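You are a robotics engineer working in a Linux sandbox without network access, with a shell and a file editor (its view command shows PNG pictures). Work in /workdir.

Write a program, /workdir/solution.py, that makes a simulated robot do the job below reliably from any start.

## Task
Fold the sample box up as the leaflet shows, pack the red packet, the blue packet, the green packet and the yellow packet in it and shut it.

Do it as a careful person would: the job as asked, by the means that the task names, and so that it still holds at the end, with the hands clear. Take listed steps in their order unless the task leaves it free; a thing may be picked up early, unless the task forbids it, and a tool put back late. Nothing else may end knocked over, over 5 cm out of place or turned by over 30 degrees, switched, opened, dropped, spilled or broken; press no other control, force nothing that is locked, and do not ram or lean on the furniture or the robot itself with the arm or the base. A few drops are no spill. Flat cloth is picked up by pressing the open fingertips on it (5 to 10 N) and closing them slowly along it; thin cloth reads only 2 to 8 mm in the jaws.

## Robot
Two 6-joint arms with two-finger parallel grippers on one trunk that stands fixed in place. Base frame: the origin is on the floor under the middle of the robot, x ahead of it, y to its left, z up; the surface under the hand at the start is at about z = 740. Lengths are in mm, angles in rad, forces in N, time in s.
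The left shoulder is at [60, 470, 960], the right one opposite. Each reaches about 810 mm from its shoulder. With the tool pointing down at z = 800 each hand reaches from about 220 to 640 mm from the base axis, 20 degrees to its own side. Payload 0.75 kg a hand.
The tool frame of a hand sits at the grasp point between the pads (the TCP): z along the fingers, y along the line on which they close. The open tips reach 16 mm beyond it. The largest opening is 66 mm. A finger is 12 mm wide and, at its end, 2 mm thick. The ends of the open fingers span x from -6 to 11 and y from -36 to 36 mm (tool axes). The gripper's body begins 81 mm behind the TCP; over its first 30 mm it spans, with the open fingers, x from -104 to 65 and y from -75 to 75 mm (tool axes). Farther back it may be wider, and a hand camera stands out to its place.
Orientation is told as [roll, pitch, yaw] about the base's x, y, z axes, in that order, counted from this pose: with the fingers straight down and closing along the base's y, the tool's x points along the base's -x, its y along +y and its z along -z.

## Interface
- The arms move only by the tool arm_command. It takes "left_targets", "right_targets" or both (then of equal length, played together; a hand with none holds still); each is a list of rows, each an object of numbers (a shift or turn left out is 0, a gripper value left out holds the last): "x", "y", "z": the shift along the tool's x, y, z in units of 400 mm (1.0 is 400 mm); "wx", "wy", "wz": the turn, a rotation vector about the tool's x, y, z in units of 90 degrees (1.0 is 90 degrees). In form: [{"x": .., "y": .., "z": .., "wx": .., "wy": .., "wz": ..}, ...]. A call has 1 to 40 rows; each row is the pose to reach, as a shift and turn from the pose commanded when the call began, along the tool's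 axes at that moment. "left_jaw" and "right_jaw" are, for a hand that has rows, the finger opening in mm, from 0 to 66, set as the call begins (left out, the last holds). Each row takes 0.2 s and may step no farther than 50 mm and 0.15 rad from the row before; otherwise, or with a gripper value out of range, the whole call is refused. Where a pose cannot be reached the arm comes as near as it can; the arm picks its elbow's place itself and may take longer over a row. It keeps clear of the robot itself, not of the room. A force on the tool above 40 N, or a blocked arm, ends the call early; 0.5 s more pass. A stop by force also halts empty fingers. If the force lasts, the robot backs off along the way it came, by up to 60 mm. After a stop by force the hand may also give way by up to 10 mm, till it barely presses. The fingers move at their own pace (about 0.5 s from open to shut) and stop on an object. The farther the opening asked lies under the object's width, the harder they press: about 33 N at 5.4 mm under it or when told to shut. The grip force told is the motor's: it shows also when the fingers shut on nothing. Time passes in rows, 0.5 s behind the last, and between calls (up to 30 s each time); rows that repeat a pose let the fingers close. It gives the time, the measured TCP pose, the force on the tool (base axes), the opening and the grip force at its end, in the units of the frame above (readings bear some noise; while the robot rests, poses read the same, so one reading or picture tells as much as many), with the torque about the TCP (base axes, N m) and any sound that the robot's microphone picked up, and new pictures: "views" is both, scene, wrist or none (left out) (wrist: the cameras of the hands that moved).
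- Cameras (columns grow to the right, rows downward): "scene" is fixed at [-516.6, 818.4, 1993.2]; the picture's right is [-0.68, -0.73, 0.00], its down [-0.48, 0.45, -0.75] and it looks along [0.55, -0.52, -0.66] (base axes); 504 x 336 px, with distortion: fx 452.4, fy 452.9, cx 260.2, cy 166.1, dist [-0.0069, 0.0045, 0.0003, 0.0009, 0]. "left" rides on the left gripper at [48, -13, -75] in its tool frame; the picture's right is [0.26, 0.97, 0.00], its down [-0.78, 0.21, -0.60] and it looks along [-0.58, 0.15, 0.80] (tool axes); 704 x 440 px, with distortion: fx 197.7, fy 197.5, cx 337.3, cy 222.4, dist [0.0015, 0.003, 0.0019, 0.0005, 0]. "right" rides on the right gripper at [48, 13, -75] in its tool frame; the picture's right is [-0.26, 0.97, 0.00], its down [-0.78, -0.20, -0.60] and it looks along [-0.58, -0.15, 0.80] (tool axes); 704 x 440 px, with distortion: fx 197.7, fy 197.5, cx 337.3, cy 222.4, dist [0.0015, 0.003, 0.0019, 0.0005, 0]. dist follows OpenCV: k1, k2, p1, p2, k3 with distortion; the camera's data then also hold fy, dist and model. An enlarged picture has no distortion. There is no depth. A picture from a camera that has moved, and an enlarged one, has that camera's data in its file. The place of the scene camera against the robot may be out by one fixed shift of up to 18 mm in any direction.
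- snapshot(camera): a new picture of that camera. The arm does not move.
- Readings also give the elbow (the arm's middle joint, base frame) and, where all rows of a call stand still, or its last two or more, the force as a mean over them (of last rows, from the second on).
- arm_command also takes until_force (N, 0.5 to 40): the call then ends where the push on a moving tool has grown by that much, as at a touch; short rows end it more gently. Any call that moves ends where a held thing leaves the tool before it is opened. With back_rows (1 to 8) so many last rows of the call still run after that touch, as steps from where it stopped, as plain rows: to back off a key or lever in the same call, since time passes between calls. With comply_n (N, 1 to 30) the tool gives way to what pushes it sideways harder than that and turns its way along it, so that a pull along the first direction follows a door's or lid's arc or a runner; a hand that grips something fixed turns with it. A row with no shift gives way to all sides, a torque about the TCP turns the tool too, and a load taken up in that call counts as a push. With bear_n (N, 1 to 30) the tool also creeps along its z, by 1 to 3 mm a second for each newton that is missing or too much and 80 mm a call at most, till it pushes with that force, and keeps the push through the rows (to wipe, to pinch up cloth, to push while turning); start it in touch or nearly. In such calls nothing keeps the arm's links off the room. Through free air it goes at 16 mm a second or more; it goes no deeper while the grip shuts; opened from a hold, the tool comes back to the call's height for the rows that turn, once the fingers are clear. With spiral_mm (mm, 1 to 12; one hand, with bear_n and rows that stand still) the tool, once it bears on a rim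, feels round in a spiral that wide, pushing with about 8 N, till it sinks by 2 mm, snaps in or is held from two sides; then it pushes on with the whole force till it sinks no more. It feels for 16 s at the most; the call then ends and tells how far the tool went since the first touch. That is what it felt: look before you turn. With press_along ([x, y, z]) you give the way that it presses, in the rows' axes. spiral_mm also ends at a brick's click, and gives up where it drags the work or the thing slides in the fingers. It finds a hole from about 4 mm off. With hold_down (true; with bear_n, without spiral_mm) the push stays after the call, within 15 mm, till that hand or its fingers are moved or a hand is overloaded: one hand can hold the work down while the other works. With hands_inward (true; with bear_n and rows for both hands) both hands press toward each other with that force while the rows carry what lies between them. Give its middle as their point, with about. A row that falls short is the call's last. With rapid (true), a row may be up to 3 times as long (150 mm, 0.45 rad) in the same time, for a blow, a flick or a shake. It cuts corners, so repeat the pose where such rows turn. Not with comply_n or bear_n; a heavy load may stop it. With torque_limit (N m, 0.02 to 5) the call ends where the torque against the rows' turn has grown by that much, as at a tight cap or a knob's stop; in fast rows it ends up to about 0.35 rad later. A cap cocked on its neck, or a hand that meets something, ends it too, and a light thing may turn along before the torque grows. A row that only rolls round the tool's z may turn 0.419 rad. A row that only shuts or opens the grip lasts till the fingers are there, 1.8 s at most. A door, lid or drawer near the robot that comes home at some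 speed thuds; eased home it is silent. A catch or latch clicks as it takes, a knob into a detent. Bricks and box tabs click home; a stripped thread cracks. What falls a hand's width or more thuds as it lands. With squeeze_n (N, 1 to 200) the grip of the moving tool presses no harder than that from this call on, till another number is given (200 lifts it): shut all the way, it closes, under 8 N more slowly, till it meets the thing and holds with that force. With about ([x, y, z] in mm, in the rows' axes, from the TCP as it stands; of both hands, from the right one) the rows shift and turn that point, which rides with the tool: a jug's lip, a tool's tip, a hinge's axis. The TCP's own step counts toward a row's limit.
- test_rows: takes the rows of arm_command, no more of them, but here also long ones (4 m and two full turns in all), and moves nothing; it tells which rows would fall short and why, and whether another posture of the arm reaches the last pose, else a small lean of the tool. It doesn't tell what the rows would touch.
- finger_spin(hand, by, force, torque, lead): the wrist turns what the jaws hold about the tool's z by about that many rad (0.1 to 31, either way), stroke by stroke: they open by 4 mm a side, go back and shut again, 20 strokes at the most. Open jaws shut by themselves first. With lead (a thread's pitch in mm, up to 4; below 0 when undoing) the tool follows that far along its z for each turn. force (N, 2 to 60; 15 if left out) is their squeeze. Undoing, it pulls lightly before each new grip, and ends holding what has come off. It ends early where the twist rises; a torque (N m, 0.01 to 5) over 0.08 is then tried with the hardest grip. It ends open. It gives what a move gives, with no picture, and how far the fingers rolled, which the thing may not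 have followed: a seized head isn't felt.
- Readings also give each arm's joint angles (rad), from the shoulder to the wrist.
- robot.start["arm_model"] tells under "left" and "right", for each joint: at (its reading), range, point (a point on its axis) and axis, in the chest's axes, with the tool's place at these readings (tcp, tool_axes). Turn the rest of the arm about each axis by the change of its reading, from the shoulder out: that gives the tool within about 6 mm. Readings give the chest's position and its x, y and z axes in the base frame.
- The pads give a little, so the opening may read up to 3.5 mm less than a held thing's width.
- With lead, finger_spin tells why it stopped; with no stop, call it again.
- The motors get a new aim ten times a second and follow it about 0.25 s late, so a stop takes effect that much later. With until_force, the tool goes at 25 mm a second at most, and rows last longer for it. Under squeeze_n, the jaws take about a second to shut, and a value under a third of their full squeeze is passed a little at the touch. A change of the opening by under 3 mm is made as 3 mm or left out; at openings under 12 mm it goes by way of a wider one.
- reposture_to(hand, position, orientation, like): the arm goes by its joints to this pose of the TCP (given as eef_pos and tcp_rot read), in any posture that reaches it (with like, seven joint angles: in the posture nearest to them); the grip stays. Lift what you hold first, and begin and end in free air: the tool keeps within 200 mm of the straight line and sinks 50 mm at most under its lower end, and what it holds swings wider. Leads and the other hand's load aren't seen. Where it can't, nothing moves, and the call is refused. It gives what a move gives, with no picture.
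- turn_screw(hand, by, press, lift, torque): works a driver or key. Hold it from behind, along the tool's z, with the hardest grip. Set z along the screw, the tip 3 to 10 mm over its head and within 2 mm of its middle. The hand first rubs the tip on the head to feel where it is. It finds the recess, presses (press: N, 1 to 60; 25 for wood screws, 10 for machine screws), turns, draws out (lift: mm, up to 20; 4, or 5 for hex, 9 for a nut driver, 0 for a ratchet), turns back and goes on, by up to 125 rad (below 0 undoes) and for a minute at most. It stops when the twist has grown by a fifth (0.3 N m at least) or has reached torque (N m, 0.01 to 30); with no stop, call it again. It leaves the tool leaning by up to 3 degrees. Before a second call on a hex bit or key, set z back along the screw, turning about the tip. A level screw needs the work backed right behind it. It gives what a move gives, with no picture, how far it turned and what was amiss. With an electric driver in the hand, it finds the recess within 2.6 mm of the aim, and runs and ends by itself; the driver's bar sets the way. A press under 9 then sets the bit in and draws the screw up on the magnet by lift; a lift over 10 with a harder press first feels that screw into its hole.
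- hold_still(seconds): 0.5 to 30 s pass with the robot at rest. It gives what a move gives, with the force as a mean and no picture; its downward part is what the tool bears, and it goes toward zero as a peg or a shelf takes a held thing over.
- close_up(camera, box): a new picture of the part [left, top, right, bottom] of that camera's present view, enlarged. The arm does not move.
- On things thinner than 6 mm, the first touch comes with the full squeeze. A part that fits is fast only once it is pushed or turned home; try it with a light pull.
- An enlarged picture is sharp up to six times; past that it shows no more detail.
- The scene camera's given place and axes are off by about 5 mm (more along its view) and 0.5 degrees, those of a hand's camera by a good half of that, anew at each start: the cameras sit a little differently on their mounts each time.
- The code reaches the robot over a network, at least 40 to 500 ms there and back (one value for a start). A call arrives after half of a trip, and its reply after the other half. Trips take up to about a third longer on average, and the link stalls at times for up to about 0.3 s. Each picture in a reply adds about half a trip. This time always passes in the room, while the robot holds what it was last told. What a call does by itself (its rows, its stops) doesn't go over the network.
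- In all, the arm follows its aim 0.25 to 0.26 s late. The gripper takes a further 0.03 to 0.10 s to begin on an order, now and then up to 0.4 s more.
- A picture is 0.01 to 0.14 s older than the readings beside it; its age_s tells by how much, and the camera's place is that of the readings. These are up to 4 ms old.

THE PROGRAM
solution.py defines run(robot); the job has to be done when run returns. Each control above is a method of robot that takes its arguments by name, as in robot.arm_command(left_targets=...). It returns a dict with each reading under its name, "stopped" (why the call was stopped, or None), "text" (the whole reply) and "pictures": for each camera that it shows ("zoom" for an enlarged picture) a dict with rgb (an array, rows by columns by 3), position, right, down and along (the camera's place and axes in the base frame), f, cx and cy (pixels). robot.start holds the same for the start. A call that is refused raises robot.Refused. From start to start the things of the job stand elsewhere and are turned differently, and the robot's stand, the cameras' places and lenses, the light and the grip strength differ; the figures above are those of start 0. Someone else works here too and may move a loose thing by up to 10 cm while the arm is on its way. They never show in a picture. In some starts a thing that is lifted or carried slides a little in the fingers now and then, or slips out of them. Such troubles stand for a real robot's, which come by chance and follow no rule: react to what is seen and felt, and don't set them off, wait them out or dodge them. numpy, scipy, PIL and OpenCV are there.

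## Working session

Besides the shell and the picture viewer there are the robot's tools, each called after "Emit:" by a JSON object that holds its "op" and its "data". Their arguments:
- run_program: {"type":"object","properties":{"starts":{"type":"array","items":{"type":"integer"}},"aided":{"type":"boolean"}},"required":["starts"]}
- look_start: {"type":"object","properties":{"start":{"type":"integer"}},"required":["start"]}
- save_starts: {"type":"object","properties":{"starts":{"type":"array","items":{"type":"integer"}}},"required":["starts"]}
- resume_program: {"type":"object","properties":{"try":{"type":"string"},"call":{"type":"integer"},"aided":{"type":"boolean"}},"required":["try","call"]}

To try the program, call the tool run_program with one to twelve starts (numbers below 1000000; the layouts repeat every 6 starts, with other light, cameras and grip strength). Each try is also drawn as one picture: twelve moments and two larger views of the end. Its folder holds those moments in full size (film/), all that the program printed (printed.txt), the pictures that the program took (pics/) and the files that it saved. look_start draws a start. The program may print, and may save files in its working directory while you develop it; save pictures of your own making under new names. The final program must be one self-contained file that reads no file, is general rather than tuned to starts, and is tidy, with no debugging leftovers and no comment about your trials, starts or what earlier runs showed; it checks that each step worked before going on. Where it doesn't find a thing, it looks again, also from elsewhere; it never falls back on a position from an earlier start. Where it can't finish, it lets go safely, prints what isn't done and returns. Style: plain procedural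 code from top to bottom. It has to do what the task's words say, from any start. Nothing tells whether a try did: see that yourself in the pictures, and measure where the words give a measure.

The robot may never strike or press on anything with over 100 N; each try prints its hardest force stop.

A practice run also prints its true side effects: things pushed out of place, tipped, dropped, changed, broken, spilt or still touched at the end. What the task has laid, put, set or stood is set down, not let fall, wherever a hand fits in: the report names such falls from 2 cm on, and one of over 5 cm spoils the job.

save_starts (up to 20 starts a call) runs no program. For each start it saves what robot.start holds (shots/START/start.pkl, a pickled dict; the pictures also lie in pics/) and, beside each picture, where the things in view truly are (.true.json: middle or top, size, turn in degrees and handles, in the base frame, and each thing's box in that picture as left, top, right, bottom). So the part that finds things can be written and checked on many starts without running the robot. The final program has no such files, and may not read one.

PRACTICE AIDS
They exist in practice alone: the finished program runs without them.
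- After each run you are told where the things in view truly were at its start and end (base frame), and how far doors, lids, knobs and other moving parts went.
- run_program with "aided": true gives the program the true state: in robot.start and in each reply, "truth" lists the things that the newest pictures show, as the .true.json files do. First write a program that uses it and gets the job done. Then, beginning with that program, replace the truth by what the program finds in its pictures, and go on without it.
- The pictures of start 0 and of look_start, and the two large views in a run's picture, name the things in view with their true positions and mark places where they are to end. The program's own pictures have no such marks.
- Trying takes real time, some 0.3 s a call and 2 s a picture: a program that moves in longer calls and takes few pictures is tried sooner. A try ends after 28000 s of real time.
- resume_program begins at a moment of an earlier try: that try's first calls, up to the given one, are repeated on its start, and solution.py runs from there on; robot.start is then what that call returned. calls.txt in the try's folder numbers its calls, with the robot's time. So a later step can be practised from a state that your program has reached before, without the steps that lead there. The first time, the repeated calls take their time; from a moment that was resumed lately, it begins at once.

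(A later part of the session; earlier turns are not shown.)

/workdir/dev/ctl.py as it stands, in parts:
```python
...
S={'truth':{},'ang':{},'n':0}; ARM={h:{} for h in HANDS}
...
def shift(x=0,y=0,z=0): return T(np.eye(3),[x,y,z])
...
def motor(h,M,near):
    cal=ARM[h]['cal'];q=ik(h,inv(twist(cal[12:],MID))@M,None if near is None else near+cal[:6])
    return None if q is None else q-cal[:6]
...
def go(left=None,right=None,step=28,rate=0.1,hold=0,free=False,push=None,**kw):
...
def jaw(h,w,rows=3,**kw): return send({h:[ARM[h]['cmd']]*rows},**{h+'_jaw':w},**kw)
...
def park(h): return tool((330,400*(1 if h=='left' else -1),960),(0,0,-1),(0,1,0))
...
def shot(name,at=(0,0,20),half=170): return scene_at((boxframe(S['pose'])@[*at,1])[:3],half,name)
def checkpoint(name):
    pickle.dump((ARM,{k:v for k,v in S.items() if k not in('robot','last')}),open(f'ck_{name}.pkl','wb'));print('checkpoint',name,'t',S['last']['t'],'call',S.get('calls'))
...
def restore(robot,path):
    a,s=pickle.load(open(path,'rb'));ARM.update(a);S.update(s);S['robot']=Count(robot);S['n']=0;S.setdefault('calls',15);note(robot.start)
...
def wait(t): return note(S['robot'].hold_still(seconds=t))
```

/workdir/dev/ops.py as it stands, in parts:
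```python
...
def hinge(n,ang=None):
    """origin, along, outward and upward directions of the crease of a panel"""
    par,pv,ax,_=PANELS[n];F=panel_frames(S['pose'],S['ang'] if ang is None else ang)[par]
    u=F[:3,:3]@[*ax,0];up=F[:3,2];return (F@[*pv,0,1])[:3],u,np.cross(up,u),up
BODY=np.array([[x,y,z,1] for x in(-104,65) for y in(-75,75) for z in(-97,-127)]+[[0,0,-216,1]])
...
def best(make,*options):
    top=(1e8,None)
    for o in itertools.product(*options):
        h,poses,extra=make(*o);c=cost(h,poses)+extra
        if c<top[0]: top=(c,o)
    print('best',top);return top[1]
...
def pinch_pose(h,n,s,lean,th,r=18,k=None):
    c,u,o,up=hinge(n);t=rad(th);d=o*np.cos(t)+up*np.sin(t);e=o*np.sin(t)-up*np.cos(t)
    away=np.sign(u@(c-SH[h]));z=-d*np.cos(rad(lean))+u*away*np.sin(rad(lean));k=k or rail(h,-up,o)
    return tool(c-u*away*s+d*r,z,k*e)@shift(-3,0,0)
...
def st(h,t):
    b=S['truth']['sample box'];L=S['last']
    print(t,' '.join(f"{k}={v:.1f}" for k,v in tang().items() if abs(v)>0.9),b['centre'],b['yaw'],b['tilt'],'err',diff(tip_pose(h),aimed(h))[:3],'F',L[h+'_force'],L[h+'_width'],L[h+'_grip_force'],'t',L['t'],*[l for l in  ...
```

```bash
cd /workdir; cat dev/vis.py dev/ops.py dev/mont.py
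```

```text
import numpy as np, cv2
from scipy.spatial.transform import Rotation as Rot
from ak import rz
TABLE=740.; HALF=1.5
def mirror(pts): return [(-x,y) for x,y in pts][::-1]
def both(pts): return pts+mirror(pts)
PANELS={'base':(None,(0,0),(1,0),both([(101.5,-81.5),(101.5,81.5)])),
 'front':('base',(0,-81.5),(-1,0),both([(103,-131.5),(103,-81.5)])),
 'top':('front',(0,-131.5),(-1,0),both([(99,-138),(99,-131.5)])),
 'inner':('top',(0,-138),(-1,0),both([(96,-187.5),(98.7,-138)])),
 'back':('base',(0,81.5),(1,0),both([(101.5,81.5),(101.5,132)])),
 'lid':('back',(0,132),(1,0),both([(97,132),(97,284.5)])),
 'tuck':('lid',(0,284.5),(1,0),both([(91.7,284.5),(80.3,326)]))}
for s,n in((1,'+'),(-1,'-')):
    f=(lambda p:p) if s>0 else mirror
    PANELS['side'+n]=('base',(s*101.5,0),(0,-s),f([(101.5,-79),(151.7,-79),(151.7,79),(101.5,79)]))
    PANELS['fear'+n]=('side'+n,(0,-78.5),(-1,0),f([(104.7,-139),(139.5,-139),(149.5,-119.3),(149.5,-78.5),(104.7,-78.5)]))
    PANELS['bear'+n]=('side'+n,(0,78.5),(1,0),f([(104.7,78.5),(149.5,78.5),(149.5,115.8),(139.3,135.5),(104.7,135.5)]))
    PANELS['wing'+n]=('lid',(s*97,0),(0,-s),f([(97,138),(105.7,139.7),(113.3,144.7),(122,154.4),(131.2,168.3),(139,184.2),(139,261.3),(97,277.8)]))
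NAMES=list(PANELS); FOLDS=NAMES[1:]
def chain(n): return [] if n=='base' else chain(PANELS[n][0])+[n]
def T(R,p):
    M=np.eye(4);M[:3,:3]=R;M[:3,3]=p;return M
def turn(axis,angle,about):
    R=Rot.from_rotvec(np.asarray(axis,float)*angle).as_matrix();return T(R,about-R@about)
def boxframe(pose): return T(rz(pose[2]),[pose[0],pose[1],TABLE+HALF])
def panel_frames(pose,ang):
    F={'base':boxframe(pose)}
    for n in FOLDS:
        par,pv,ax,_=PANELS[n];F[n]=F[par]@turn([*ax,0],np.radians(ang.get(n,0)),np.array([*pv,0.]))
    return F
def cut_edges():
    E=[]
    def inside(p,n): return cv2.pointPolygonTest(np.float32(PANELS[n][3]),(float(p[0]),float(p[1])),False)>=0
    for n in NAMES:
        P=np.array(PANELS[n][3],float)
        for a,b in zip(P,np.roll(P,-1,0)):
            L=np.linalg.norm(b-a);t=(b-a)/L;out=np.array([t[1],-t[0]]);k=max(1,int(L/4))
            for f in (np.arange(k)+.5)/k:
                p=a+(b-a)*f
                if n=='inner' and p[1]<-187 and 37<abs(p[0])<76:
                    if not 41<abs(p[0])<71: continue
                    p=p+[0,-3.2]
                nb=[m for m in NAMES if m!=n and inside(p+out*0.8,m)]
                E.append((NAMES.index(n),*p,*out,NAMES.index(nb[0]) if nb else -1))
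    for s in(1,-1):
        for x in np.arange(41,72,4.): E+= [(0,s*x,-73.4,0,-1,-1),(0,s*x,-77.7,0,1,-1)]
        E+=[(0,s*37.5,-75.5,s,0,-1),(0,s*74.2,-75.5,-s,0,-1)]
    return np.array(E)
EDGES=cut_edges()
def cam_of(p): return T(np.column_stack([p['right'],p['down'],p['along']]),p['position'])
def ortho(M):
    M=M.copy();M[:3,:3]=Rot.from_matrix(M[:3,:3]).as_matrix();return M
def project(p,C,X):
    Y=(X-C[:3,3])@C[:3,:3];z=np.maximum(Y[...,2],1e-3);x=Y[...,0]/z;y=Y[...,1]/z
    if 'dist' in p:
        k1,k2,p1,p2,k3=p['dist'];r=np.minimum(x*x+y*y,9);g=1+r*(k1+r*(k2+r*k3))
        x,y=x*g+2*p1*x*y+p2*(r+2*x*x),y*g+p1*(r+2*y*y)+2*p2*x*y
    return np.stack([p['cx']+p['f']*x,p['cy']+p.get('fy',p['f'])*y],-1),Y
def hidden(F,eye,X,own):
    hid=np.zeros(len(X),bool)
    for i,n in enumerate(NAMES):
        I=np.linalg.inv(F[n]);e=I[:3,:3]@eye+I[:3,3];Y=X@I[:3,:3].T+I[:3,3]
        lv=np.sign(e[2])*HALF
        t=(e[2]-lv)/(e[2]-Y[:,2]+1e-9);Q=e[:2]+t[:,None]*(Y[:,:2]-e[:2])
        P=np.array(PANELS[n][3],float);D=np.roll(P,-1,0)-P;N=np.column_stack([D[:,1],-D[:,0]])/np.linalg.norm(D,axis=1)[:,None]
        ins=(((Q[:,None]-P)*N).sum(-1)<1.0).all(1)
        hid|=ins&(t>0)&((Y[:,2]-lv)*np.sign(e[2])<-1.0)&(own!=i)
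    return hid
def edge_points(F,eye):
    k=EDGES[:,0].astype(int);M=np.array([F[n] for n in NAMES])[k]
    side=np.sign(((eye-M[:,:3,3])*M[:,:3,2]).sum(1))
    X=np.einsum('nij,nj->ni',M[:,:3,:3],np.column_stack([EDGES[:,1:3],side*HALF]))+M[:,:3,3]
    O=np.einsum('nij,nj->ni',M[:,:3,:2],EDGES[:,3:5])
    return k,X,O,M[:,:3,2]
def features(p):
    if 'feat' not in p:
        im=cv2.GaussianBlur(p['rgb'].astype(np.float32),(0,0),0.7)
        sm=cv2.GaussianBlur(im,(0,0),1.0)
        p['feat']=np.dstack([im[...,0],(sm[...,0]-sm[...,1])/(sm[...,0]+sm[...,1]+8),(sm[...,0]-sm[...,2])/(sm[...,0]+sm[...,2]+8)])
    return p['feat']
def draw(p,C,pose,ang,scale=1,extra=None):
    im=cv2.resize(p['rgb'],None,fx=scale,fy=scale,interpolation=cv2.INTER_CUBIC)
    F=panel_frames(pose,ang);k,X,O,Nn=edge_points(F,C[:3,3]);v=~hidden(F,C[:3,3],X,k);u,Y=project(p,C,X)
    for a,ok,z,cr in zip(u,v,Y[:,2],EDGES[:,5]):
        if ok and z>10 and abs(a).max()<3000: cv2.circle(im,tuple(int(x) for x in (a+.5)*scale),1,(255,255,0) if cr<0 else (0,255,255),-1)
    if extra is not None:
        for a in extra: cv2.circle(im,tuple(int(x) for x in (a+.5)*scale),1,(255,0,255),-1)
    return im
def match(p,C,F,reach,strict):
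    k,X,O,Nn=edge_points(F,C[:3,3]);u,Y=project(p,C,X);Tn=np.cross(Nn,O)
    t=project(p,C,X+Tn)[0]-u;n=np.column_stack([t[:,1],-t[:,0]]);n/=np.linalg.norm(n,axis=1)[:,None]+1e-9
    n*=np.sign(((project(p,C,X+O)[0]-u)*n).sum(1))[:,None]
    H,W=p['rgb'].shape[:2]
    ok=(Y[:,2]>25)&(u[:,0]>4)&(u[:,0]<W-5)&(u[:,1]>4)&(u[:,1]<H-5)&(EDGES[:,5]<0)
    ok[ok]=~hidden(F,C[:3,3],X[ok],k[ok])
    k,X,u,n=k[ok],X[ok],u[ok],n[ok]
    if not len(k): return k,X,u,n
    s=np.arange(-reach-5,reach+5.1,1.0);G=(u[:,None]+s[None,:,None]*n[:,None]).astype(np.float32)
    P=cv2.remap(features(p),G[...,0],G[...,1],cv2.INTER_LINEAR,borderMode=cv2.BORDER_REPLICATE)
    R=P[...,0];g=np.zeros_like(R);g[:,1:-1]=R[:,:-2]-R[:,2:]
    c=slice(5,-5);card=(P[:,2:-8,1]>0.06)&(P[:,2:-8,2]>0.17);teal=np.minimum(P[:,8:-2,1],P[:,10:,1])<-0.04
    peak=(g[:,c]>=g[:,4:-6])&(g[:,c]>g[:,6:-4])&(g[:,c]>0.12*R[:,3:-7])&card
    if strict: peak&=teal
    cost=np.where(peak,np.abs(s[c]),1e9);j=cost.argmin(1);good=cost.min(1)<1e8;j+=5;i=np.arange(len(j))
    a,b,d=g[i,j-1],g[i,j],g[i,j+1];off=s[j]+0.5*(a-d)/np.minimum(a-2*b+d,-1e-6)
    return k[good],X[good],(u+off[:,None]*n)[good],n[good]
def fit_cam(p,C,pose,ang,sched):
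    F=panel_frames(pose,ang);C0=C.copy();x=np.zeros(6);W0=np.diag(1/np.array([12.]*3+[0.07]*3)**2)
    for reach,strict in sched:
        k,X,U,n=match(p,C,F,reach,strict)
        if len(k)<10: return C,0,9,None,U
        for it in range(4):
            u,Y=project(p,C,X);r=((u-U)*n).sum(1)
            gc=np.column_stack([n[:,0],n[:,1],-(n[:,0]*Y[:,0]+n[:,1]*Y[:,1])/Y[:,2]])*(p['f']/Y[:,2])[:,None];gw=gc@C[:3,:3].T
            J=np.column_stack([-gw,-np.cross(X-C[:3,3],gw)])
            sc=max(reach/3/(1+it*.5),0.5);w=1/(1+(r/sc)**2)**2/sc**2
            Hh=J.T@(J*w[:,None])+W0;dx=-np.linalg.solve(Hh,J.T@(w*r)+W0@x);x+=dx
            C=T(Rot.from_rotvec(x[3:]).as_matrix()@C0[:3,:3],C0[:3,3]+x[:3])
    inl=np.abs(r)<1.0
    return C,inl.sum(),inl.mean(),Hh,U[inl]
from ctl import *
import itertools
rad=np.radians
def hinge(n,ang=None):
    """origin, along, outward and upward directions of the crease of a panel"""
    par,pv,ax,_=PANELS[n];F=panel_frames(S['pose'],S['ang'] if ang is None else ang)[par]
    u=F[:3,:3]@[*ax,0];up=F[:3,2];return (F@[*pv,0,1])[:3],u,np.cross(up,u),up
BODY=np.array([[x,y,z,1] for x in(-104,65) for y in(-75,75) for z in(-97,-127)]+[[0,0,-216,1]])
def cost(h,poses,q=None):
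    q=ARM[h]['q'] if q is None else q;c=0;travel=0
    for i,P in enumerate(poses):
        n=motor(h,P@shift(z=-TIP),q)
        if n is None: return 1e9
        m=np.minimum(n-LO,HI-n).min();B=BODY@P.T
        if m<0.04 or B[:,2].min()<TABLE+8 or ((B[:,0]<185)&(B[:,2]<850)).any(): return 1e9
        if i and np.abs(n-q).max()>0.9: return 1e9
        c=max(c,max(0,0.9-n[2])*4+max(0,0.45-abs(n[4]))*8+max(0,0.2-m)*5+max(0,abs(n[3])-1.5));q=n
    return c
def best(make,*options):
    top=(1e8,None)
    for o in itertools.product(*options):
        h,poses,extra=make(*o);c=cost(h,poses)+extra
        if c<top[0]: top=(c,o)
    print('best',top);return top[1]
def rail(h,z,e):
    """the finger line along +-e with the camera towards the shoulder; returns the sign"""
    return 1 if np.cross(e,z)@(SH[h]-[*S['pose'][:2],960])>0 else -1
def straddle_pose(h,n,s,lean,a,w=66,back=13,lift=0):
    c,u,o,up=hinge(n);a=rad(a);e=o*np.cos(a)+up*np.sin(a);z0=o*np.sin(a)-up*np.cos(a)
    away=np.sign(u@(c-SH[h]));z=z0*np.cos(rad(lean))+u*away*np.sin(rad(lean));k=rail(h,-up,o)
    return tool(c-u*away*s-o*back+up*(HALF+lift),z,k*e)@shift(-9 if lean>3 else -3,k*(w/2+0.3),-1)
def straddle(h,n,N,P,top=42):
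    s,lean=best(lambda s,l:(h,[straddle_pose(h,n,s,l,a) for a in(0,top/2,top)],l/40+s/200),(0,30,60),range(0,56,5))
    Q=lambda a,**k:straddle_pose(h,n,s,lean,a,**k);down=np.array([0,0,-1.])
    go(**{h:Q(-2.6,lift=60)},free=True,**{h+'_jaw':66});go(**{h:Q(-2.6,lift=8)},step=15,free=True)
    go(**{h:Q(-2.6)},step=3);press(h,12*down)
    jaw(h,48,rows=1,squeeze_n=5);w=S['last'][h+'_width'];st(h,'squeeze')
    R=lambda a:Q(a,w=w,back=w-50.2)
    go(**{h:R(2)},push={h:P*down},rate=.04);st(h,'2')
    for a in(7,12,17,23,30,top):
        go(**{h:R(a)},rate=0.06,squeeze_n=N);st(h,a)
        if S['last'][h+'_grip_force']<2: break
    go(**{h:R(a)},push={h:5*down});jaw(h,66,rows=2)
    go(**{h:shift(z=35)@R(a)},push={h:0*down},step=10);st(h,'released')
    return a==top
def pinch_pose(h,n,s,lean,th,r=18,k=None):
    c,u,o,up=hinge(n);t=rad(th);d=o*np.cos(t)+up*np.sin(t);e=o*np.sin(t)-up*np.cos(t)
    away=np.sign(u@(c-SH[h]));z=-d*np.cos(rad(lean))+u*away*np.sin(rad(lean));k=k or rail(h,-up,o)
    return tool(c-u*away*s+d*r,z,k*e)@shift(-3,0,0)
def pinch_fold(h,n,a0,a1,N=20):
    s,lean=best(lambda s,l:(h,[pinch_pose(h,n,s,l,a) for a in(a0,90,a1)],l/40+s/200),(0,30,55),range(0,56,5))
    Q=lambda a,**k:pinch_pose(h,n,s,lean,a,**k)
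    go(**{h:shift(z=55)@Q(a0)},free=True,**{h+'_jaw':66});go(**{h:Q(a0)},step=10,free=True);st(h,'around')
    jaw(h,0,rows=1,squeeze_n=N);st(h,'pinched')
    go(**{h:[Q(a) for a in np.linspace(a0,a1,10)]},rate=0.08,hold=1);st(h,'bent')
    return Q
def st(h,t):
    b=S['truth']['sample box'];L=S['last']
    print(t,' '.join(f"{k}={v:.1f}" for k,v in tang().items() if abs(v)>0.9),b['centre'],b['yaw'],b['tilt'],'err',diff(tip_pose(h),aimed(h))[:3],'F',L[h+'_force'],L[h+'_width'],L[h+'_grip_force'],'t',L['t'],*[l for l in L['text'].split('\n') if 'sound' in l])
import sys,glob,numpy as np
from PIL import Image
d=sys.argv[1] if '/' in sys.argv[1] else sorted(glob.glob(f'/workdir/runs/{sys.argv[1]}*'))[-1]
cols=int(sys.argv[2]) if len(sys.argv)>2 else 3;w=int(sys.argv[3]) if len(sys.argv)>3 else 450
fs=sorted(glob.glob(d+'/v*.png'))
if len(sys.argv)>4: fs=[fs[i] for i in eval(sys.argv[4]) if i<len(fs)]
ims=[np.array(Image.open(f).convert('RGB').resize((w,w*2//3),Image.LANCZOS)) for f in fs]
while len(ims)%cols: ims.append(ims[0]*0)
Image.fromarray(np.vstack([np.hstack(ims[i:i+cols]) for i in range(0,len(ims),cols)])).save('/workdir/dev/m.png');print(d,len(fs))
```

View /workdir/start0/pics/000_scene.png

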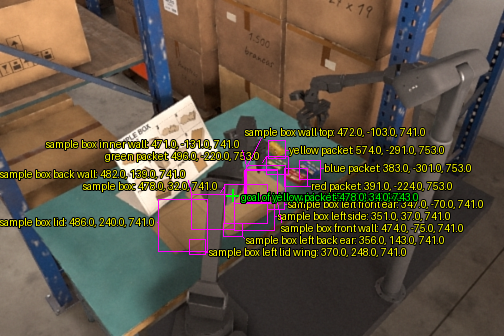

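```bash
cd /workdir; ls runs | tail -30; ls runs/025_start2; ls pics | head; cat shots/2/pics/000_scene.true.json | head -c 5000
```

```text
002_start1
003_start1
004_start1
005_start2
006_start1
006_start2
006_start3
007_start11
008_start11
009_start11
010_start11
011_start2
012_start2
013_start2
014_start2
015_start2
016_start2
017_start2
018_start2
019_start2
020_start2
021_start2
022_start2
023_start2
024_start2
025_start2
calls.txt
ck_straddled.pkl
film
film.png
log.pkl
pics
printed.txt
solution.py
v001.png
{"time_s": 0.0, "things": [{"name": "sample box", "centre": [459.0, 32.0, 741.0], "size": [203.0, 163.0, 3.0], "yaw": 0.0, "tilt": 0, "foot_top_z": [740.0, 743.0], "box": [223, 163, 296, 217]}, {"name": "red packet", "centre": [394.0, -263.0, 753.0], "size": [76.0, 47.0, 26.0], "yaw": 4.0, "tilt": 0, "foot_top_z": [740.0, 766.0], "box": [281, 114, 300, 128]}, {"name": "sample box inside", "top": [459.0, 34.0, 743.0], "size": [176.0, 126.0], "yaw": 0.0}, {"name": "blue packet", "centre": [415.0, -341.0, 753.0], "size": [76.0, 47.0, 26.0], "yaw": -5.0, "tilt": 0, "foot_top_z": [740.0, 766.0], "box": [282, 99, 292, 112]}, {"name": "green packet", "centre": [582.0, -241.0, 753.0], "size": [76.0, 47.0, 26.0], "yaw": 7.0, "tilt": 0, "foot_top_z": [740.0, 766.0], "box": [229, 111, 252, 126]}, {"name": "yellow packet", "centre": [524.0, -324.0, 753.0], "size": [76.0, 47.0, 26.0], "yaw": 4.0, "tilt": 0, "foot_top_z": [740.0, 766.0], "box": [249, 98, 262, 111]}, {"name": "sample box left side", "centre": [333.0, 32.0, 741.0], "moves": "turns", "axis": [0.0, 1.0, 0.0], "pivot": [358.0, 32.0, 741.0], "now": 0.0, "shut_open": [90.0, 0.0], "box": [289, 173, 310, 219]}, {"name": "sample box left front ear", "centre": [333.0, -76.0, 741.0], "handles": [[343.0, -99.0, 741.0]], "moves":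 "turns", "axis": [-1.0, 0.0, 0.0], "pivot": [332.0, -47.0, 741.0], "now": -0.0, "shut_open": [90.0, 0.0], "box": [296, 159, 311, 174]}, {"name": "sample box left back ear", "centre": [333.0, 138.0, 741.0], "handles": [[343.0, 159.0, 741.0]], "moves": "turns", "axis": [1.0, 0.0, 0.0], "pivot": [332.0, 110.0, 741.0], "now": 0.0, "shut_open": [90.0, 0.0], "box": [288, 216, 306, 236]}, {"name": "sample box front wall", "centre": [460.0, -75.0, 741.0], "moves": "turns", "axis": [-1.0, 0.0, 0.0], "pivot": [460.0, -50.0, 741.0], "now": -0.0, "shut_open": [90.0, 0.0], "box": [235, 151, 298, 172]}, {"name": "sample box wall top", "centre": [460.0, -103.0, 741.0], "moves": "turns", "axis": [-1.0, 0.0, 0.0], "pivot": [460.0, -100.0, 741.0], "now": -0.0, "shut_open": [90.0, 0.0], "box": [239, 149, 296, 159]}, {"name": "sample box back wall", "centre": [459.0, 139.0, 741.0], "moves": "turns", "axis": [1.0, 0.0, 0.0], "pivot": [459.0, 113.0, 741.0], "now": -0.0, "shut_open": [90.0, 0.0], "box": [219, 206, 289, 233]}, {"name": "sample box inner wall", "centre": [460.0, -131.0, 741.0], "handles": [[460.0, -148.0, 741.0]], "moves": "turns", "axis": [-1.0, 0.0, 0.0], "pivot": [460.0, -107.0, 741.0], "now": -0.0, "shut_open": [90.0, 0.0], "box": [239, 139, 297, 158]}, {"name": "sample box right side", "centre": [586.0, 32.0, 741.0], "moves": "turns", "axis": [0.0, -1.0, 0.0], "pivot": [561.0, 32.0, 741.0], "now": 0.0, "shut_open": [90.0, 0.0], "box": [208, 162, 234, 205]}, {"name": "sample box left lid wing", "centre": [343.0, 243.0, 741.0], "handles": [[328.0, 255.0, 741.0]], "moves": "turns", "axis": [0.0, 1.0, 0.0], "pivot": [362.0, 240.0, 741.0], "now": 0.0, "shut_open": [90.0, 0.0], "box": [279, 234, 298, 284]}, {"name": "sample box right front ear", "centre": [586.0, -75.0, 741.0],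 "handles": [[582.0, -98.0, 741.0]], "moves": "turns", "axis": [-1.0, 0.0, 0.0], "pivot": [587.0, -46.0, 741.0], "now": -0.0, "shut_open": [90.0, 0.0], "box": [220, 148, 238, 164]}]}
```

```bash
cd /workdir; ls runs | head; ls runs/001*/ runs/001*/pics | head -40; ls runs/002*/ runs/002*/pics | head -30; cat runs/025_start2/printed.txt
```

```text
002_start1
003_start1
004_start1
005_start2
006_start1
006_start2
006_start3
007_start11
008_start11
009_start11
runs/002_start1/:
pics

runs/002_start1/pics:
000_left.json
000_left.png
000_right.json
000_right.png
000_scene.json
000_scene.png
best (np.float64(1.1197974736068244), (60, 30))
squeeze  [457.0, 31.0, 742.0] 0.0 0 err [-1.7  0.5 -0.2] F [0.7, -0.4, 14.2] 60.0 3.8 t 72.8
2 side-=4.2 [457.0, 31.0, 741.0] 0.0 0 err [-1.7  0.5 -0.9] F [-4.1, -3.9, 22.2] 59.8 3.0 t 74.2
7 side-=10.8 [457.0, 31.0, 741.0] 0.0 0 err [-1.4  0.4 -0.5] F [-4.4, -3.4, 22.4] 59.1 13.0 t 75.4
12 side-=16.4 [457.0, 31.0, 741.0] 0.0 0 err [-2.8  0.5 -0.4] F [-4.9, -2.9, 23.2] 55.9 12.3 t 77.3
17 side-=21.0 [457.0, 31.0, 741.0] 0.0 0 err [-4.3  0.7 -1.1] F [-5.8, -5.8, 24.2] 52.9 11.4 t 79.0
23 side-=27.6 [457.0, 31.0, 741.0] 0.0 0 err [-4.2  0.6 -1.3] F [-5.4, -4.5, 24.7] 52.4 9.9 t 80.2
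30 side-=35.2 [457.0, 31.0, 741.0] 0.0 0 err [-4.5  0.8 -1.4] F [-6.5, -5.6, 25.5] 51.8 8.6 t 81.5
42 side-=45.7 [457.0, 31.0, 742.0] 0.0 0 err [-6.9  0.9 -2.5] F [-7.6, -5.7, 24.8] 48.5 1.8 t 83.6
released side-=19.6 [459.0, 32.0, 742.0] 0.0 0 err [-0.8 -0.5 -2.5] F [5.7, 5.6, -3.5] 66.0 0.1 t 88.0
checkpoint straddled t 88.0 call 30
best (0.15, (30, 0))
around side-=6.0 [460.0, 32.0, 745.0] 0.0 2 err [-0.3  1.   2.9] F [-0.5, 0.3, 3.5] 66.0 0.1 t 93.4
pinched side-=14.9 [464.0, 34.0, 742.0] 1.0 0 err [-0.8  0.9  0.6] F [0.0, 0.8, 1.3] 0.0 18.7 t 95.8
bent side-=14.9 [464.0, 34.0, 742.0] 1.0 0 err [ 0.4 -0.4 -0.1] F [-4.0, -6.4, 2.0] 0.0 19.3 t 98.8
at 80 side-=14.9 [464.0, 34.0, 742.0] 1.0 0 err [ 0.7 -0.3  0.1] F [-3.0, -6.3, 0.0] 0.0 19.2 t 101.7
open side-=14.9 [464.0, 34.0, 742.0] 1.0 0 err [0.7 0.6 0.1] F [-3.5, -4.1, 0.7] 50.6 0.0 t 103.5
5s side-=14.9 [464.0, 34.0, 742.0] 1.0 0 err [ 1.2  0.8 -0.2] F [-1.3, -3.4, 0.8] 50.6 0.1 t 109.2
at 95 side-=14.9 [464.0, 34.0, 742.0] 1.0 0 err [-0.5 -1.  -0. ] F [-5.8, -8.1, 0.6] 0.0 17.2 t 112.9
open side-=14.9 [464.0, 34.0, 742.0] 1.0 0 err [-0.4 -0.4  0.3] F [-4.6, -8.2, 0.4] 50.6 0.0 t 114.7
5s side-=14.9 [464.0, 34.0, 742.0] 1.0 0 err [ 0.4 -0.2  0.2] F [-2.9, -3.2, 1.2] 50.6 0.0 t 120.5
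at 95 side-=14.9 [464.0, 34.0, 742.0] 1.0 0 err [ 0.7 -0.4  0.1] F [-3.6, -4.6, 1.3] 0.0 18.8 t 123.8
held side-=14.9 [464.0, 34.0, 742.0] 1.0 0 err [ 1.3 -0.5 -0.4] F [-2.7, -3.2, 0.8] 0.0 18.3 t 134.5
open side-=14.9 [464.0, 34.0, 742.0] 1.0 0 err [ 1.4 -0.6 -0.6] F [-0.6, 0.2, 0.1] 50.1 0.0 t 136.1
5s side-=14.9 [464.0, 34.0, 742.0] 1.0 0 err [ 1.5 -0.8 -1.1] F [-0.5, -0.6, 1.4] 50.1 0.0 t 141.8
Traceback (most recent call last):
  File "solution.py", line 9, in run
    jaw(h,0,rows=1);go(**{h:Q(a)},rate=.08,hold=1);st(h,f'at {a}')
                    ~~^^^^^^^^^^^^^^^^^^^^^^^^^^^^
  File "/workdir/dev/ctl.py", line 93, in go
    if q is None or (q<LO).any() or (q>HI).any(): raise RuntimeError(f'out of reach {h} {M[:3,3]} {q}')
                                                  ^^^^^^^^^^^^^^^^^^^^^^^^^^^^^^^^^^^^^^^^^^^^^^^^^^^^^
RuntimeError: out of reach right [362.5   5.  758.7] [ 0.9  1.3  0.3  0.2  1.7 -0.6]ls: cannot access 'runs/001*/': No such file or directory
ls: cannot access 'runs/001*/pics': No such file or directory
```

```bash
cd /workdir; find runs -name "*.png" | grep -v "/pics/" | grep -v film | head -40; ls runs/003_start1 runs/003_start1/pics | head -30; ls start0 start0/pics
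```

```text
runs/018_start2/v002.png
runs/018_start2/v003.png
runs/018_start2/v001.png
runs/016_start2/v002.png
runs/016_start2/v001.png
runs/025_start2/v001.png
runs/012_start2/v002.png
runs/012_start2/v004.png
runs/012_start2/v005.png
runs/012_start2/v006.png
runs/012_start2/v003.png
runs/012_start2/v001.png
runs/019_start2/v008.png
runs/019_start2/v002.png
runs/019_start2/v004.png
runs/019_start2/v005.png
runs/019_start2/v006.png
runs/019_start2/v003.png
runs/019_start2/v001.png
runs/019_start2/v009.png
runs/019_start2/v007.png
runs/014_start2/v002.png
runs/014_start2/v004.png
runs/014_start2/v003.png
runs/014_start2/v001.png
runs/004_start1/g5.png
runs/004_start1/g3.png
runs/004_start1/g4.png
runs/004_start1/g2.png
runs/004_start1/g1.png
runs/017_start2/v002.png
runs/017_start2/v003.png
runs/017_start2/v001.png
runs/023_start2/v001.png
runs/021_start2/v002.png
runs/021_start2/v004.png
runs/021_start2/v003.png
runs/021_start2/v001.png
runs/015_start2/v002.png
runs/015_start2/v004.png
runs/003_start1:
blank.png
blankw.png
calls.txt
film
film.png
leaf.png
leaf1.png
leaf2.png
leaf3.png
leaf4.png
leafw.png
pics
printed.txt
solution.py

runs/003_start1/pics:
000_left.json
000_left.png
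000_right.json
000_right.png
000_scene.json
000_scene.png
001_zoom.json
001_zoom.png
002_zoom.json
002_zoom.png
003_zoom.json
003_zoom.png
004_zoom.json
start0:
pics

start0/pics:
000_left.json
000_left.png
000_right.json
000_right.png
000_scene.json
000_scene.png
```

View /workdir/runs/003_start1/leaf.png

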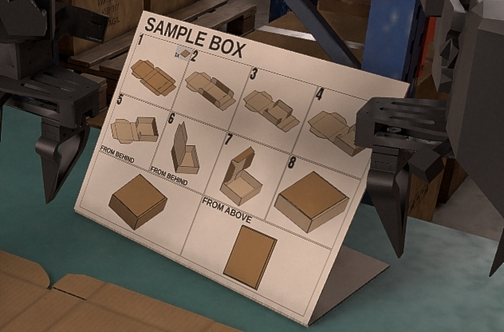

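View /workdir/runs/003_start1/blank.png

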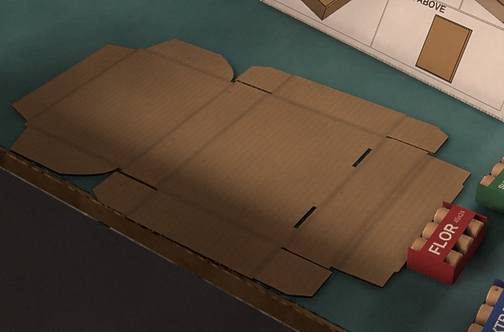

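```bash
cd /workdir; cat >> dev/ops.py <<'E'
def fork(h,n,a0,a1,rest,N=20,w=36,r=20):
    s,lean=best(lambda s,l:(h,[pinch_pose(h,n,s,l,a,r) for a in np.linspace(a0,a1,5)],l/40+s/200),(0,30,55),range(0,56,5))
    Q=lambda a,**k:pinch_pose(h,n,s,lean,a,r,**k);c,u,o,up=hinge(n)
    go(**{h:shift(*(o*45+up*40))@Q(a0)},free=True,**{h+'_jaw':w});go(**{h:shift(*(o*45+up*4))@Q(a0)},step=15,free=True)
    go(**{h:shift(*(o*4+up*3))@Q(a0)},step=10);st(h,'around')
    jaw(h,0,rows=1,squeeze_n=N);st(h,'pinched')
    return Q
E
cat > solution.py <<'E'
import sys; sys.path.insert(0,'/workdir/dev')
from ops import *
def run(robot):
    restore(robot,'/workdir/runs/025_start2/ck_straddled.pkl')
    h='right';n='side-'
    Q=fork(h,n,45,130,19.6);shot('pinched',(-100,0,20),130)
    p=45
    for a,t in((70,0),(90,0),(90,10),(110,0),(130,0),(130,10)):
        jaw(h,0,rows=1);go(**{h:[Q(x) for x in np.linspace(p,a,5)]},rate=.1,hold=1,push={h:np.array([0,0,-3.])});st(h,f'at {a}');p=a
        if t: wait(t);st(h,'held')
        if a==110: shot('bent',(-100,0,20),130)
        jaw(h,44);st(h,'open');wait(4);st(h,'4s')
    wait(30);st(h,'30s');checkpoint('up')
E
```

```text
(no output)
```

Emit:
{"op": "resume_program", "data": {"try": "runs/025_start2", "call": 30, "aided": true}}

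```text
start 2: the program crashed; ended at 88 s after 0 calls; force stops 0; side effects: none; picture: runs/026_start2/film.png
truly, at the start (base frame, mm): sample box middle [459.0, 32.0, 741.0], turned 0.0 degrees; red packet middle [394.0, -263.0, 753.0], turned 4.0 degrees; sample box inside top [459.0, 34.0, 743.0], turned 0.0 degrees; blue packet middle [415.0, -341.0, 753.0], turned -5.0 degrees; green packet middle [582.0, -241.0, 753.0], turned 7.0 degrees; yellow packet middle [524.0, -324.0, 753.0], turned 4.0 degrees; sample box left side middle [333.0, 32.0, 741.0], turned to 0.0 degrees (shut 90.0, open 0.0); sample box left front ear middle [333.0, -76.0, 741.0], turned to -0.0 degrees (shut 90.0, open 0.0); sample box left back ear middle [333.0, 138.0, 741.0], turned to 0.0 degrees (shut 90.0, open 0.0); sample box front wall middle [460.0, -75.0, 741.0], turned to -0.0 degrees (shut 90.0, open 0.0); sample box wall top middle [460.0, -103.0, 741.0], turned to -0.0 degrees (shut 90.0, open 0.0); sample box back wall middle [459.0, 139.0, 741.0], turned to -0.0 degrees (shut 90.0, open 0.0); sample box inner wall middle [460.0, -131.0, 741.0], turned to -0.0 degrees (shut 90.0, open 0.0); sample box right side middle [586.0, 32.0, 741.0], turned to 0.0 degrees (shut 90.0, open 0.0); sample box left lid wing middle [343.0, 243.0, 741.0], turned to 0.0 degrees (shut 90.0, open 0.0); sample box right front ear middle [586.0, -75.0, 741.0], turned to -0.0 degrees (shut 90.0, open 0.0)
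truly, at the end (base frame, mm): sample box middle [459.0, 32.0, 742.0], turned 0.0 degrees; red packet middle [394.0, -263.0, 753.0], turned 4.0 degrees; sample box inside top [459.0, 33.0, 743.0], turned 0.0 degrees; blue packet middle [415.0, -341.0, 753.0], turned -5.0 degrees; green packet middle [582.0, -241.0, 753.0], turned 7.0 degrees; yellow packet middle [524.0, -324.0, 753.0], turned 4.0 degrees; sample box left front ear middle [334.0, -76.0, 750.0], turned to 0.0 degrees (shut 90.0, open 0.0); sample box left side middle [334.0, 32.0, 750.0], turned to 19.6 degrees (shut 90.0, open 0.0); sample box front wall middle [459.0, -75.0, 742.0], turned to 0.0 degrees (shut 90.0, open 0.0); sample box wall top middle [459.0, -103.0, 742.0], turned to -0.0 degrees (shut 90.0, open 0.0); sample box inner wall middle [459.0, -131.0, 742.0], turned to -0.0 degrees (shut 90.0, open 0.0); sample box left back ear middle [334.0, 138.0, 750.0], turned to 0.0 degrees (shut 90.0, open 0.0); sample box back wall middle [460.0, 138.0, 741.0], turned to -0.0 degrees (shut 90.0, open 0.0); sample box right front ear middle [586.0, -76.0, 742.0], turned to 0.0 degrees (shut 90.0, open 0.0); sample box right side middle [586.0, 32.0, 742.0], turned to 0.0 degrees (shut 90.0, open 0.0); sample box lid flap middle [460.0, 337.0, 741.0], turned to 0.0 degrees (shut 90.0, open 0.0)
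truly, parts that move: sample box left side turns from 90 (shut) to 0 (open) degrees: 0 at the start, 0 to 45.7 on the way, 19.6 at the end; sample box left front ear turns from 90 (shut) to 0 (open) degrees: -0 at the start, -0 to -0 on the way, 0 at the end; sample box left back ear turns from 90 (shut) to 0 (open) degrees: 0 at the start, 0 to 0 on the way, 0 at the end; sample box front wall turns from 90 (shut) to 0 (open) degrees: -0 at the start, -0 to -0 on the way, 0 at the end; sample box wall top turns from 90 (shut) to 0 (open) degrees: -0 at the start, -0 to -0 on the way, -0 at the end; sample box back wall turns from 90 (shut) to 0 (open) degrees: -0 at the start, -0 to -0 on the way, -0 at the end; sample box inner wall turns from 90 (shut) to 0 (open) degrees: -0 at the start, -0 to -0 on the way, -0 at the end; sample box right side turns from 90 (shut) to 0 (open) degrees: 0 at the start, 0 to 0 on the way, 0 at the end
best (100000000.0, None)
Traceback (most recent call last):
  File "solution.py", line 6, in run
    Q=fork(h,n,45,130,19.6);shot('pinched',(-100,0,20),130)
  File "/workdir/dev/ops.py", line 61, in fork
    s,lean=best(lambda s,l:(h,[pinch_pose(h,n,s,l,a,r) for a in np.linspace(a0,a1,5)],l/40+s/200),(0,30,55),range(0,56,5))
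    ^^^^^^
TypeError: cannot unpack non-iterable NoneType object
```

```bash
cd /workdir/dev; cat > p1.py <<'E'
from ops import *
a,s=pickle.load(open('/workdir/runs/025_start2/ck_straddled.pkl','rb'));ARM.update(a);S.update(s)
print(S['pose'])
def why(h,P,q):
    n=motor(h,P@shift(z=-TIP),q)
    if n is None: return 'reach',q
    B=BODY@P.T
    return f"{np.round(n,1).tolist()} z{B[:,2].min()-740:.0f} "+('keep' if ((B[:,0]<185)&(B[:,2]<850)).any() else ''),n
for h in HANDS:
  for s,l in((55,0),(55,20),(55,35),(55,50)):
    q=ARM[h]['q'];print(h,s,l)
    for a in(45,70,90,110,130):
        t,q=why(h,pinch_pose(h,'side-',s,l,a,20),q);print('   ',a,t)
E
python3 p1.py
```

```text
[459.  32.   0.]
left 55 0
    45 [1.2, 0.7, 1.8, -1.3, 0.8, 0.7] z31 
    70 [1.1, 0.6, 1.7, -0.5, 0.7, -0.2] z86 
    90 [0.9, 0.7, 1.5, -0.0, 1.0, -0.6] z118 
    110 [0.8, 0.9, 1.1, 0.2, 1.4, -0.8] z86 
    130 [0.7, 1.3, 0.6, 0.4, 1.9, -0.8] z43 
left 55 20
    45 [1.1, 0.6, 2.1, -2.1, 0.6, 1.4] z12 keep
    70 [1.0, 0.5, 2.0, -0.4, 0.2, -0.3] z60 
    90 [0.8, 0.6, 1.7, 0.4, 0.6, -1.1] z91 
    110 [0.7, 0.8, 1.5, 0.6, 1.0, -1.1] z60 
    130 [0.6, 1.0, 1.1, 0.7, 1.5, -1.0] z22 
left 55 35
    45 [1.0, 0.6, 2.2, 0.3, -0.7, -1.1] z-6 keep
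    70 [0.9, 0.5, 2.1, -0.8, -0.2, 0.1] z36 
    90 [0.7, 0.6, 1.9, -2.0, -0.5, 1.3] z65 
    110 [0.6, 0.7, 1.6, -2.2, -0.9, 1.7] z36 
    130 [0.6, 0.9, 1.4, -2.2, -1.2, 1.9] z2 
left 55 50
    45 [0.9, 0.7, 2.3, -0.2, -0.9, -0.9] z-27 keep
    70 [0.7, 0.6, 2.2, -0.8, -0.6, -0.1] z9 
    90 [0.6, 0.6, 2.0, -1.4, -0.7, 0.7] z36 
    110 [0.6, 0.7, 1.8, -1.8, -0.9, 1.2] z9 
    130 [0.5, 0.9, 1.6, -1.9, -1.2, 1.6] z-20 
right 55 0
    45 [1.3, 0.8, 1.5, -1.2, 0.9, 0.6] z31 
    70 [1.1, 0.8, 1.4, -0.5, 0.9, -0.1] z86 
    90 [1.0, 0.9, 1.1, -0.1, 1.2, -0.5] z118 
    110 [0.9, 1.2, 0.6, 0.2, 1.6, -0.7] z86 
    130 reach
right 55 20
    45 [1.2, 0.7, 1.8, 1.3, -0.5, -2.0] z12 keep
    70 [1.0, 0.7, 1.7, -0.4, 0.4, -0.3] z60 
    90 [0.9, 0.7, 1.5, 0.3, 0.7, -0.8] z91 
    110 [0.8, 0.9, 1.2, 0.5, 1.2, -0.9] z60 
    130 [0.7, 1.2, 0.7, 0.6, 1.6, -0.8] z22 
right 55 35
    45 [1.1, 0.7, 2.0, 0.5, -0.5, -1.3] z-6 keep
    70 [1.0, 0.6, 1.9, 1.9, 0.2, -2.6] z36 
    90 [0.8, 0.7, 1.7, 0.9, 0.5, -1.5] z65 
    110 [0.7, 0.8, 1.4, 0.8, 0.9, -1.3] z36 
    130 [0.7, 1.1, 1.1, 0.9, 1.3, -1.0] z2 
right 55 50
    45 [1.0, 0.8, 2.1, -0.1, -0.7, -0.8] z-27 keep
    70 [0.9, 0.7, 2.0, -0.8, -0.5, 0.1] z9 
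    90 [0.8, 0.7, 1.8, -1.5, -0.6, 0.9] z36 
    110 [0.7, 0.8, 1.6, -1.9, -0.8, 1.4] z9 
    130 [0.6, 1.0, 1.3, -2.0, -1.1, 1.8] z-20 
```

```bash
cd /workdir; python3 - <<'E'
s=open('solution.py').read()
s=s.replace("h='right';n='side-'","h='left';n='side-';go(right=park('right'),free=True)")
open('solution.py','w').write(s)
E
```

```text
(no output)
```

Emit:
{"op": "resume_program", "data": {"try": "runs/025_start2", "call": 30, "aided": true}}

```text
start 2: the program ran to its end; ended at 219 s after 35 calls; force stops 0; side effects: sample box is still touched; picture: runs/027_start2/film.png
truly, at the start (base frame, mm): sample box middle [459.0, 32.0, 741.0], turned 0.0 degrees; red packet middle [394.0, -263.0, 753.0], turned 4.0 degrees; sample box inside top [459.0, 34.0, 743.0], turned 0.0 degrees; blue packet middle [415.0, -341.0, 753.0], turned -5.0 degrees; green packet middle [582.0, -241.0, 753.0], turned 7.0 degrees; yellow packet middle [524.0, -324.0, 753.0], turned 4.0 degrees; sample box left side middle [333.0, 32.0, 741.0], turned to 0.0 degrees (shut 90.0, open 0.0); sample box left front ear middle [333.0, -76.0, 741.0], turned to -0.0 degrees (shut 90.0, open 0.0); sample box left back ear middle [333.0, 138.0, 741.0], turned to 0.0 degrees (shut 90.0, open 0.0); sample box front wall middle [460.0, -75.0, 741.0], turned to -0.0 degrees (shut 90.0, open 0.0); sample box wall top middle [460.0, -103.0, 741.0], turned to -0.0 degrees (shut 90.0, open 0.0); sample box back wall middle [459.0, 139.0, 741.0], turned to -0.0 degrees (shut 90.0, open 0.0); sample box inner wall middle [460.0, -131.0, 741.0], turned to -0.0 degrees (shut 90.0, open 0.0); sample box right side middle [586.0, 32.0, 741.0], turned to 0.0 degrees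 (shut 90.0, open 0.0); sample box left lid wing middle [343.0, 243.0, 741.0], turned to 0.0 degrees (shut 90.0, open 0.0); sample box right front ear middle [586.0, -75.0, 741.0], turned to -0.0 degrees (shut 90.0, open 0.0)
truly, at the end (base frame, mm): sample box middle [463.0, 32.0, 741.0], turned 0.0 degrees; red packet middle [394.0, -263.0, 753.0], turned 4.0 degrees; sample box inside top [463.0, 34.0, 743.0], turned 0.0 degrees; blue packet middle [415.0, -341.0, 753.0], turned -5.0 degrees; green packet middle [582.0, -241.0, 753.0], turned 7.0 degrees; yellow packet middle [524.0, -324.0, 753.0], turned 4.0 degrees; sample box left side middle [337.0, 31.0, 748.0], turned to 15.2 degrees (shut 90.0, open 0.0); sample box left back ear middle [336.0, 137.0, 748.0], turned to 0.0 degrees (shut 90.0, open 0.0); sample box back wall middle [462.0, 139.0, 741.0], turned to -0.0 degrees (shut 90.0, open 0.0); sample box left front ear middle [338.0, -77.0, 748.0], turned to 0.0 degrees (shut 90.0, open 0.0); sample box left lid wing middle [345.0, 242.0, 742.0], turned to 0.0 degrees (shut 90.0, open 0.0); sample box front wall middle [464.0, -75.0, 742.0], turned to 0.0 degrees (shut 90.0, open 0.0); sample box lid middle [461.0, 240.0, 741.0], turned to 0.0 degrees (shut 90.0, open 0.0); sample box wall top middle [464.0, -103.0, 742.0], turned to -0.0 degrees (shut 90.0, open 0.0); sample box right side middle [589.0, 33.0, 742.0], turned to 0.0 degrees (shut 90.0, open 0.0); sample box right back ear middle [588.0, 139.0, 742.0], turned to 0.0 degrees (shut 90.0, open 0.0)
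truly, parts that move: sample box left side turns from 90 (shut) to 0 (open) degrees: 0 at the start, 0 to 19.6 on the way, 15.2 at the end; sample box left front ear turns from 90 (shut) to 0 (open) degrees: -0 at the start, -0 to -0 on the way, 0 at the end; sample box left back ear turns from 90 (shut) to 0 (open) degrees: 0 at the start, 0 to 0 on the way, 0 at the end; sample box front wall turns from 90 (shut) to 0 (open) degrees: -0 at the start, -0 to -0 on the way, 0 at the end; sample box wall top turns from 90 (shut) to 0 (open) degrees: -0 at the start, -0 to -0 on the way, -0 at the end; sample box back wall turns from 90 (shut) to 0 (open) degrees: -0 at the start, -0 to -0 on the way, -0 at the end; sample box inner wall turns from 90 (shut) to 0 (open) degrees: -0 at the start, -0 to -0 on the way, -0 at the end; sample box right side turns from 90 (shut) to 0 (open) degrees: 0 at the start, 0 to 0 on the way, 0 at the end
ft hand out of reach, approached as far as the arm can: row 1 (row 1: the arm would meet the robot's body; short by 14.0 mm and 0.035 rad)"]
around side-=10.2 [463.0, 32.0, 742.0] 0.0 0 err [ -1.8 -11.6   6.4] F [-2.6, 4.5, 3.1] 35.9 0.1 t 99.5
pinched side-=15.2 [463.0, 32.0, 742.0] 0.0 0 err [ -1.1 -11.6   5. ] F [-1.6, 4.0, 2.6] 0.0 16.7 t 101.3
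at 70 side-=15.2 [463.0, 32.0, 742.0] 0.0 0 err [-1.3 -8.6  5.5] F [-2.8, 3.3, 0.7] 0.0 16.3 t 106.0
open side-=15.2 [463.0, 32.0, 742.0] 0.0 0 err [-1.2 -8.3  5.7] F [-0.3, 0.8, -0.6] 44.4 0.1 t 108.0
4s side-=15.2 [463.0, 32.0, 742.0] 0.0 0 err [-1.1 -8.4  5.7] F [-0.5, 0.3, 0.2] 44.4 0.1 t 112.7
at 90 side-=15.2 [463.0, 32.0, 742.0] 0.0 0 err [-1.8 -8.   3. ] F [-3.4, 4.7, 1.3] 0.0 9.8 t 116.7
open side-=15.2 [463.0, 32.0, 742.0] 0.0 0 err [-2.6 -8.3  3.1] F [-0.3, -0.7, 0.0] 44.2 0.0 t 118.6
4s side-=15.2 [463.0, 32.0, 742.0] 0.0 0 err [-2.5 -8.3  3.1] F [1.0, 0.3, -0.5] 44.2 0.0 t 123.4
at 90 side-=15.2 [463.0, 32.0, 742.0] 0.0 0 err [-1.8 -8.1  3.1] F [0.4, -1.3, -0.8] 0.0 6.3 t 127.3
held side-=15.2 [463.0, 32.0, 742.0] 0.0 0 err [-2.  -8.   3.1] F [1.0, 0.0, -1.0] 0.0 5.9 t 138.0
open side-=15.2 [463.0, 32.0, 742.0] 0.0 0 err [-2.  -7.8  3.1] F [0.1, -1.1, 0.6] 44.2 0.0 t 140.0
4s side-=15.2 [463.0, 32.0, 742.0] 0.0 0 err [-1.9 -7.8  3.1] F [-0.1, -0.4, 0.4] 44.2 0.0 t 144.7
at 110 side-=15.2 [463.0, 32.0, 742.0] 0.0 0 err [-2.2 -7.4  2.9] F [-5.2, 5.5, 1.4] 0.0 12.3 t 148.7
open side-=15.2 [463.0, 32.0, 742.0] 0.0 0 err [-2.5 -7.2  2.8] F [0.9, -1.2, -0.3] 44.4 0.1 t 151.1
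4s side-=15.2 [463.0, 32.0, 742.0] 0.0 0 err [-2.6 -7.1  2.7] F [0.6, -0.6, 0.2] 44.4 0.0 t 155.9
at 130 side-=15.2 [463.0, 32.0, 742.0] 0.0 0 err [-1.2 -8.9  3.4] F [-8.4, 7.2, 1.4] 0.0 5.7 t 159.8
open side-=15.2 [463.0, 32.0, 742.0] 0.0 0 err [-0.3 -9.7  2.4] F [-0.2, 0.0, -0.3] 43.7 0.1 t 162.7
4s side-=15.2 [463.0, 32.0, 742.0] 0.0 0 err [-0.1 -9.9  2.1] F [1.6, -1.2, -0.2] 43.7 0.0 t 167.4
at 130 side-=15.2 [463.0, 32.0, 742.0] 0.0 0 err [  0.2 -10.2   1.7] F [-0.2, -0.2, -0.1] 0.0 17.6 t 171.3
held side-=15.2 [463.0, 32.0, 742.0] 0.0 0 err [  0.2 -10.3   2. ] F [0.4, -0.1, -0.5] 0.0 17.4 t 182.1
open side-=15.2 [463.0, 32.0, 742.0] 0.0 0 err [ -0.1 -10.2   2.2] F [-2.0, 1.7, 0.2] 44.2 0.1 t 183.6
4s side-=15.2 [463.0, 32.0, 742.0] 0.0 0 err [  0.  -10.3   2.3] F [-2.5, 0.7, -0.2] 44.2 0.0 t 188.4
30s side-=15.2 [463.0, 32.0, 741.0] 0.0 0 err [ -0.3 -10.    2.1] F [1.9, -1.5, -0.2] 44.2 0.0 t 219.1
checkpoint up t 219.1 call 65
```

```bash
cd /workdir; head -c 900 runs/027_start2/printed.txt; python3 -c "
from PIL import Image
im=Image.open('runs/027_start2/film.png');print(im.size)"; ls runs/027_start2/film
```

```text
best (np.float64(1.7891224107533108), (55, 5))
STOP None ["left hand out of reach, approached as far as the arm can: row 17 (row 17: the arm would meet the robot's body; short by 5.0 mm and 0.017 rad)"]
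STOP None ["left hand out of reach, approached as far as the arm can: row 1 (row 1: the arm would meet the robot's body; short by 14.0 mm and 0.035 rad)"]
around side-=10.2 [463.0, 32.0, 742.0] 0.0 0 err [ -1.8 -11.6   6.4] F [-2.6, 4.5, 3.1] 35.9 0.1 t 99.5
pinched side-=15.2 [463.0, 32.0, 742.0] 0.0 0 err [ -1.1 -11.6   5. ] F [-1.6, 4.0, 2.6] 0.0 16.7 t 101.3
at 70 side-=15.2 [463.0, 32.0, 742.0] 0.0 0 err [-1.3 -8.6  5.5] F [-2.8, 3.3, 0.7] 0.0 16.3 t 106.0
open side-=15.2 [463.0, 32.0, 742.0] 0.0 0 err [-1.2 -8.3  5.7] F [-0.3, 0.8, -0.6] 44.4 0.1 t 108.0
4s side-=15.2 [463.0, 32.0, 742.0] 0.0 0 err [-1.1 -8.4  5.7] F [-0.5, 0.3, 0.2] 44.4 0.1 t 112.7
at 90 side-=15.2 [463.0, 32.0, 7(1280, 1000)
00_86s.png
01_92s.png
02_97s.png
03_108s.png
04_115s.png
05_123s.png
06_138s.png
07_147s.png
08_156s.png
09_182s.png
10_219s.png
11_219s.png
```

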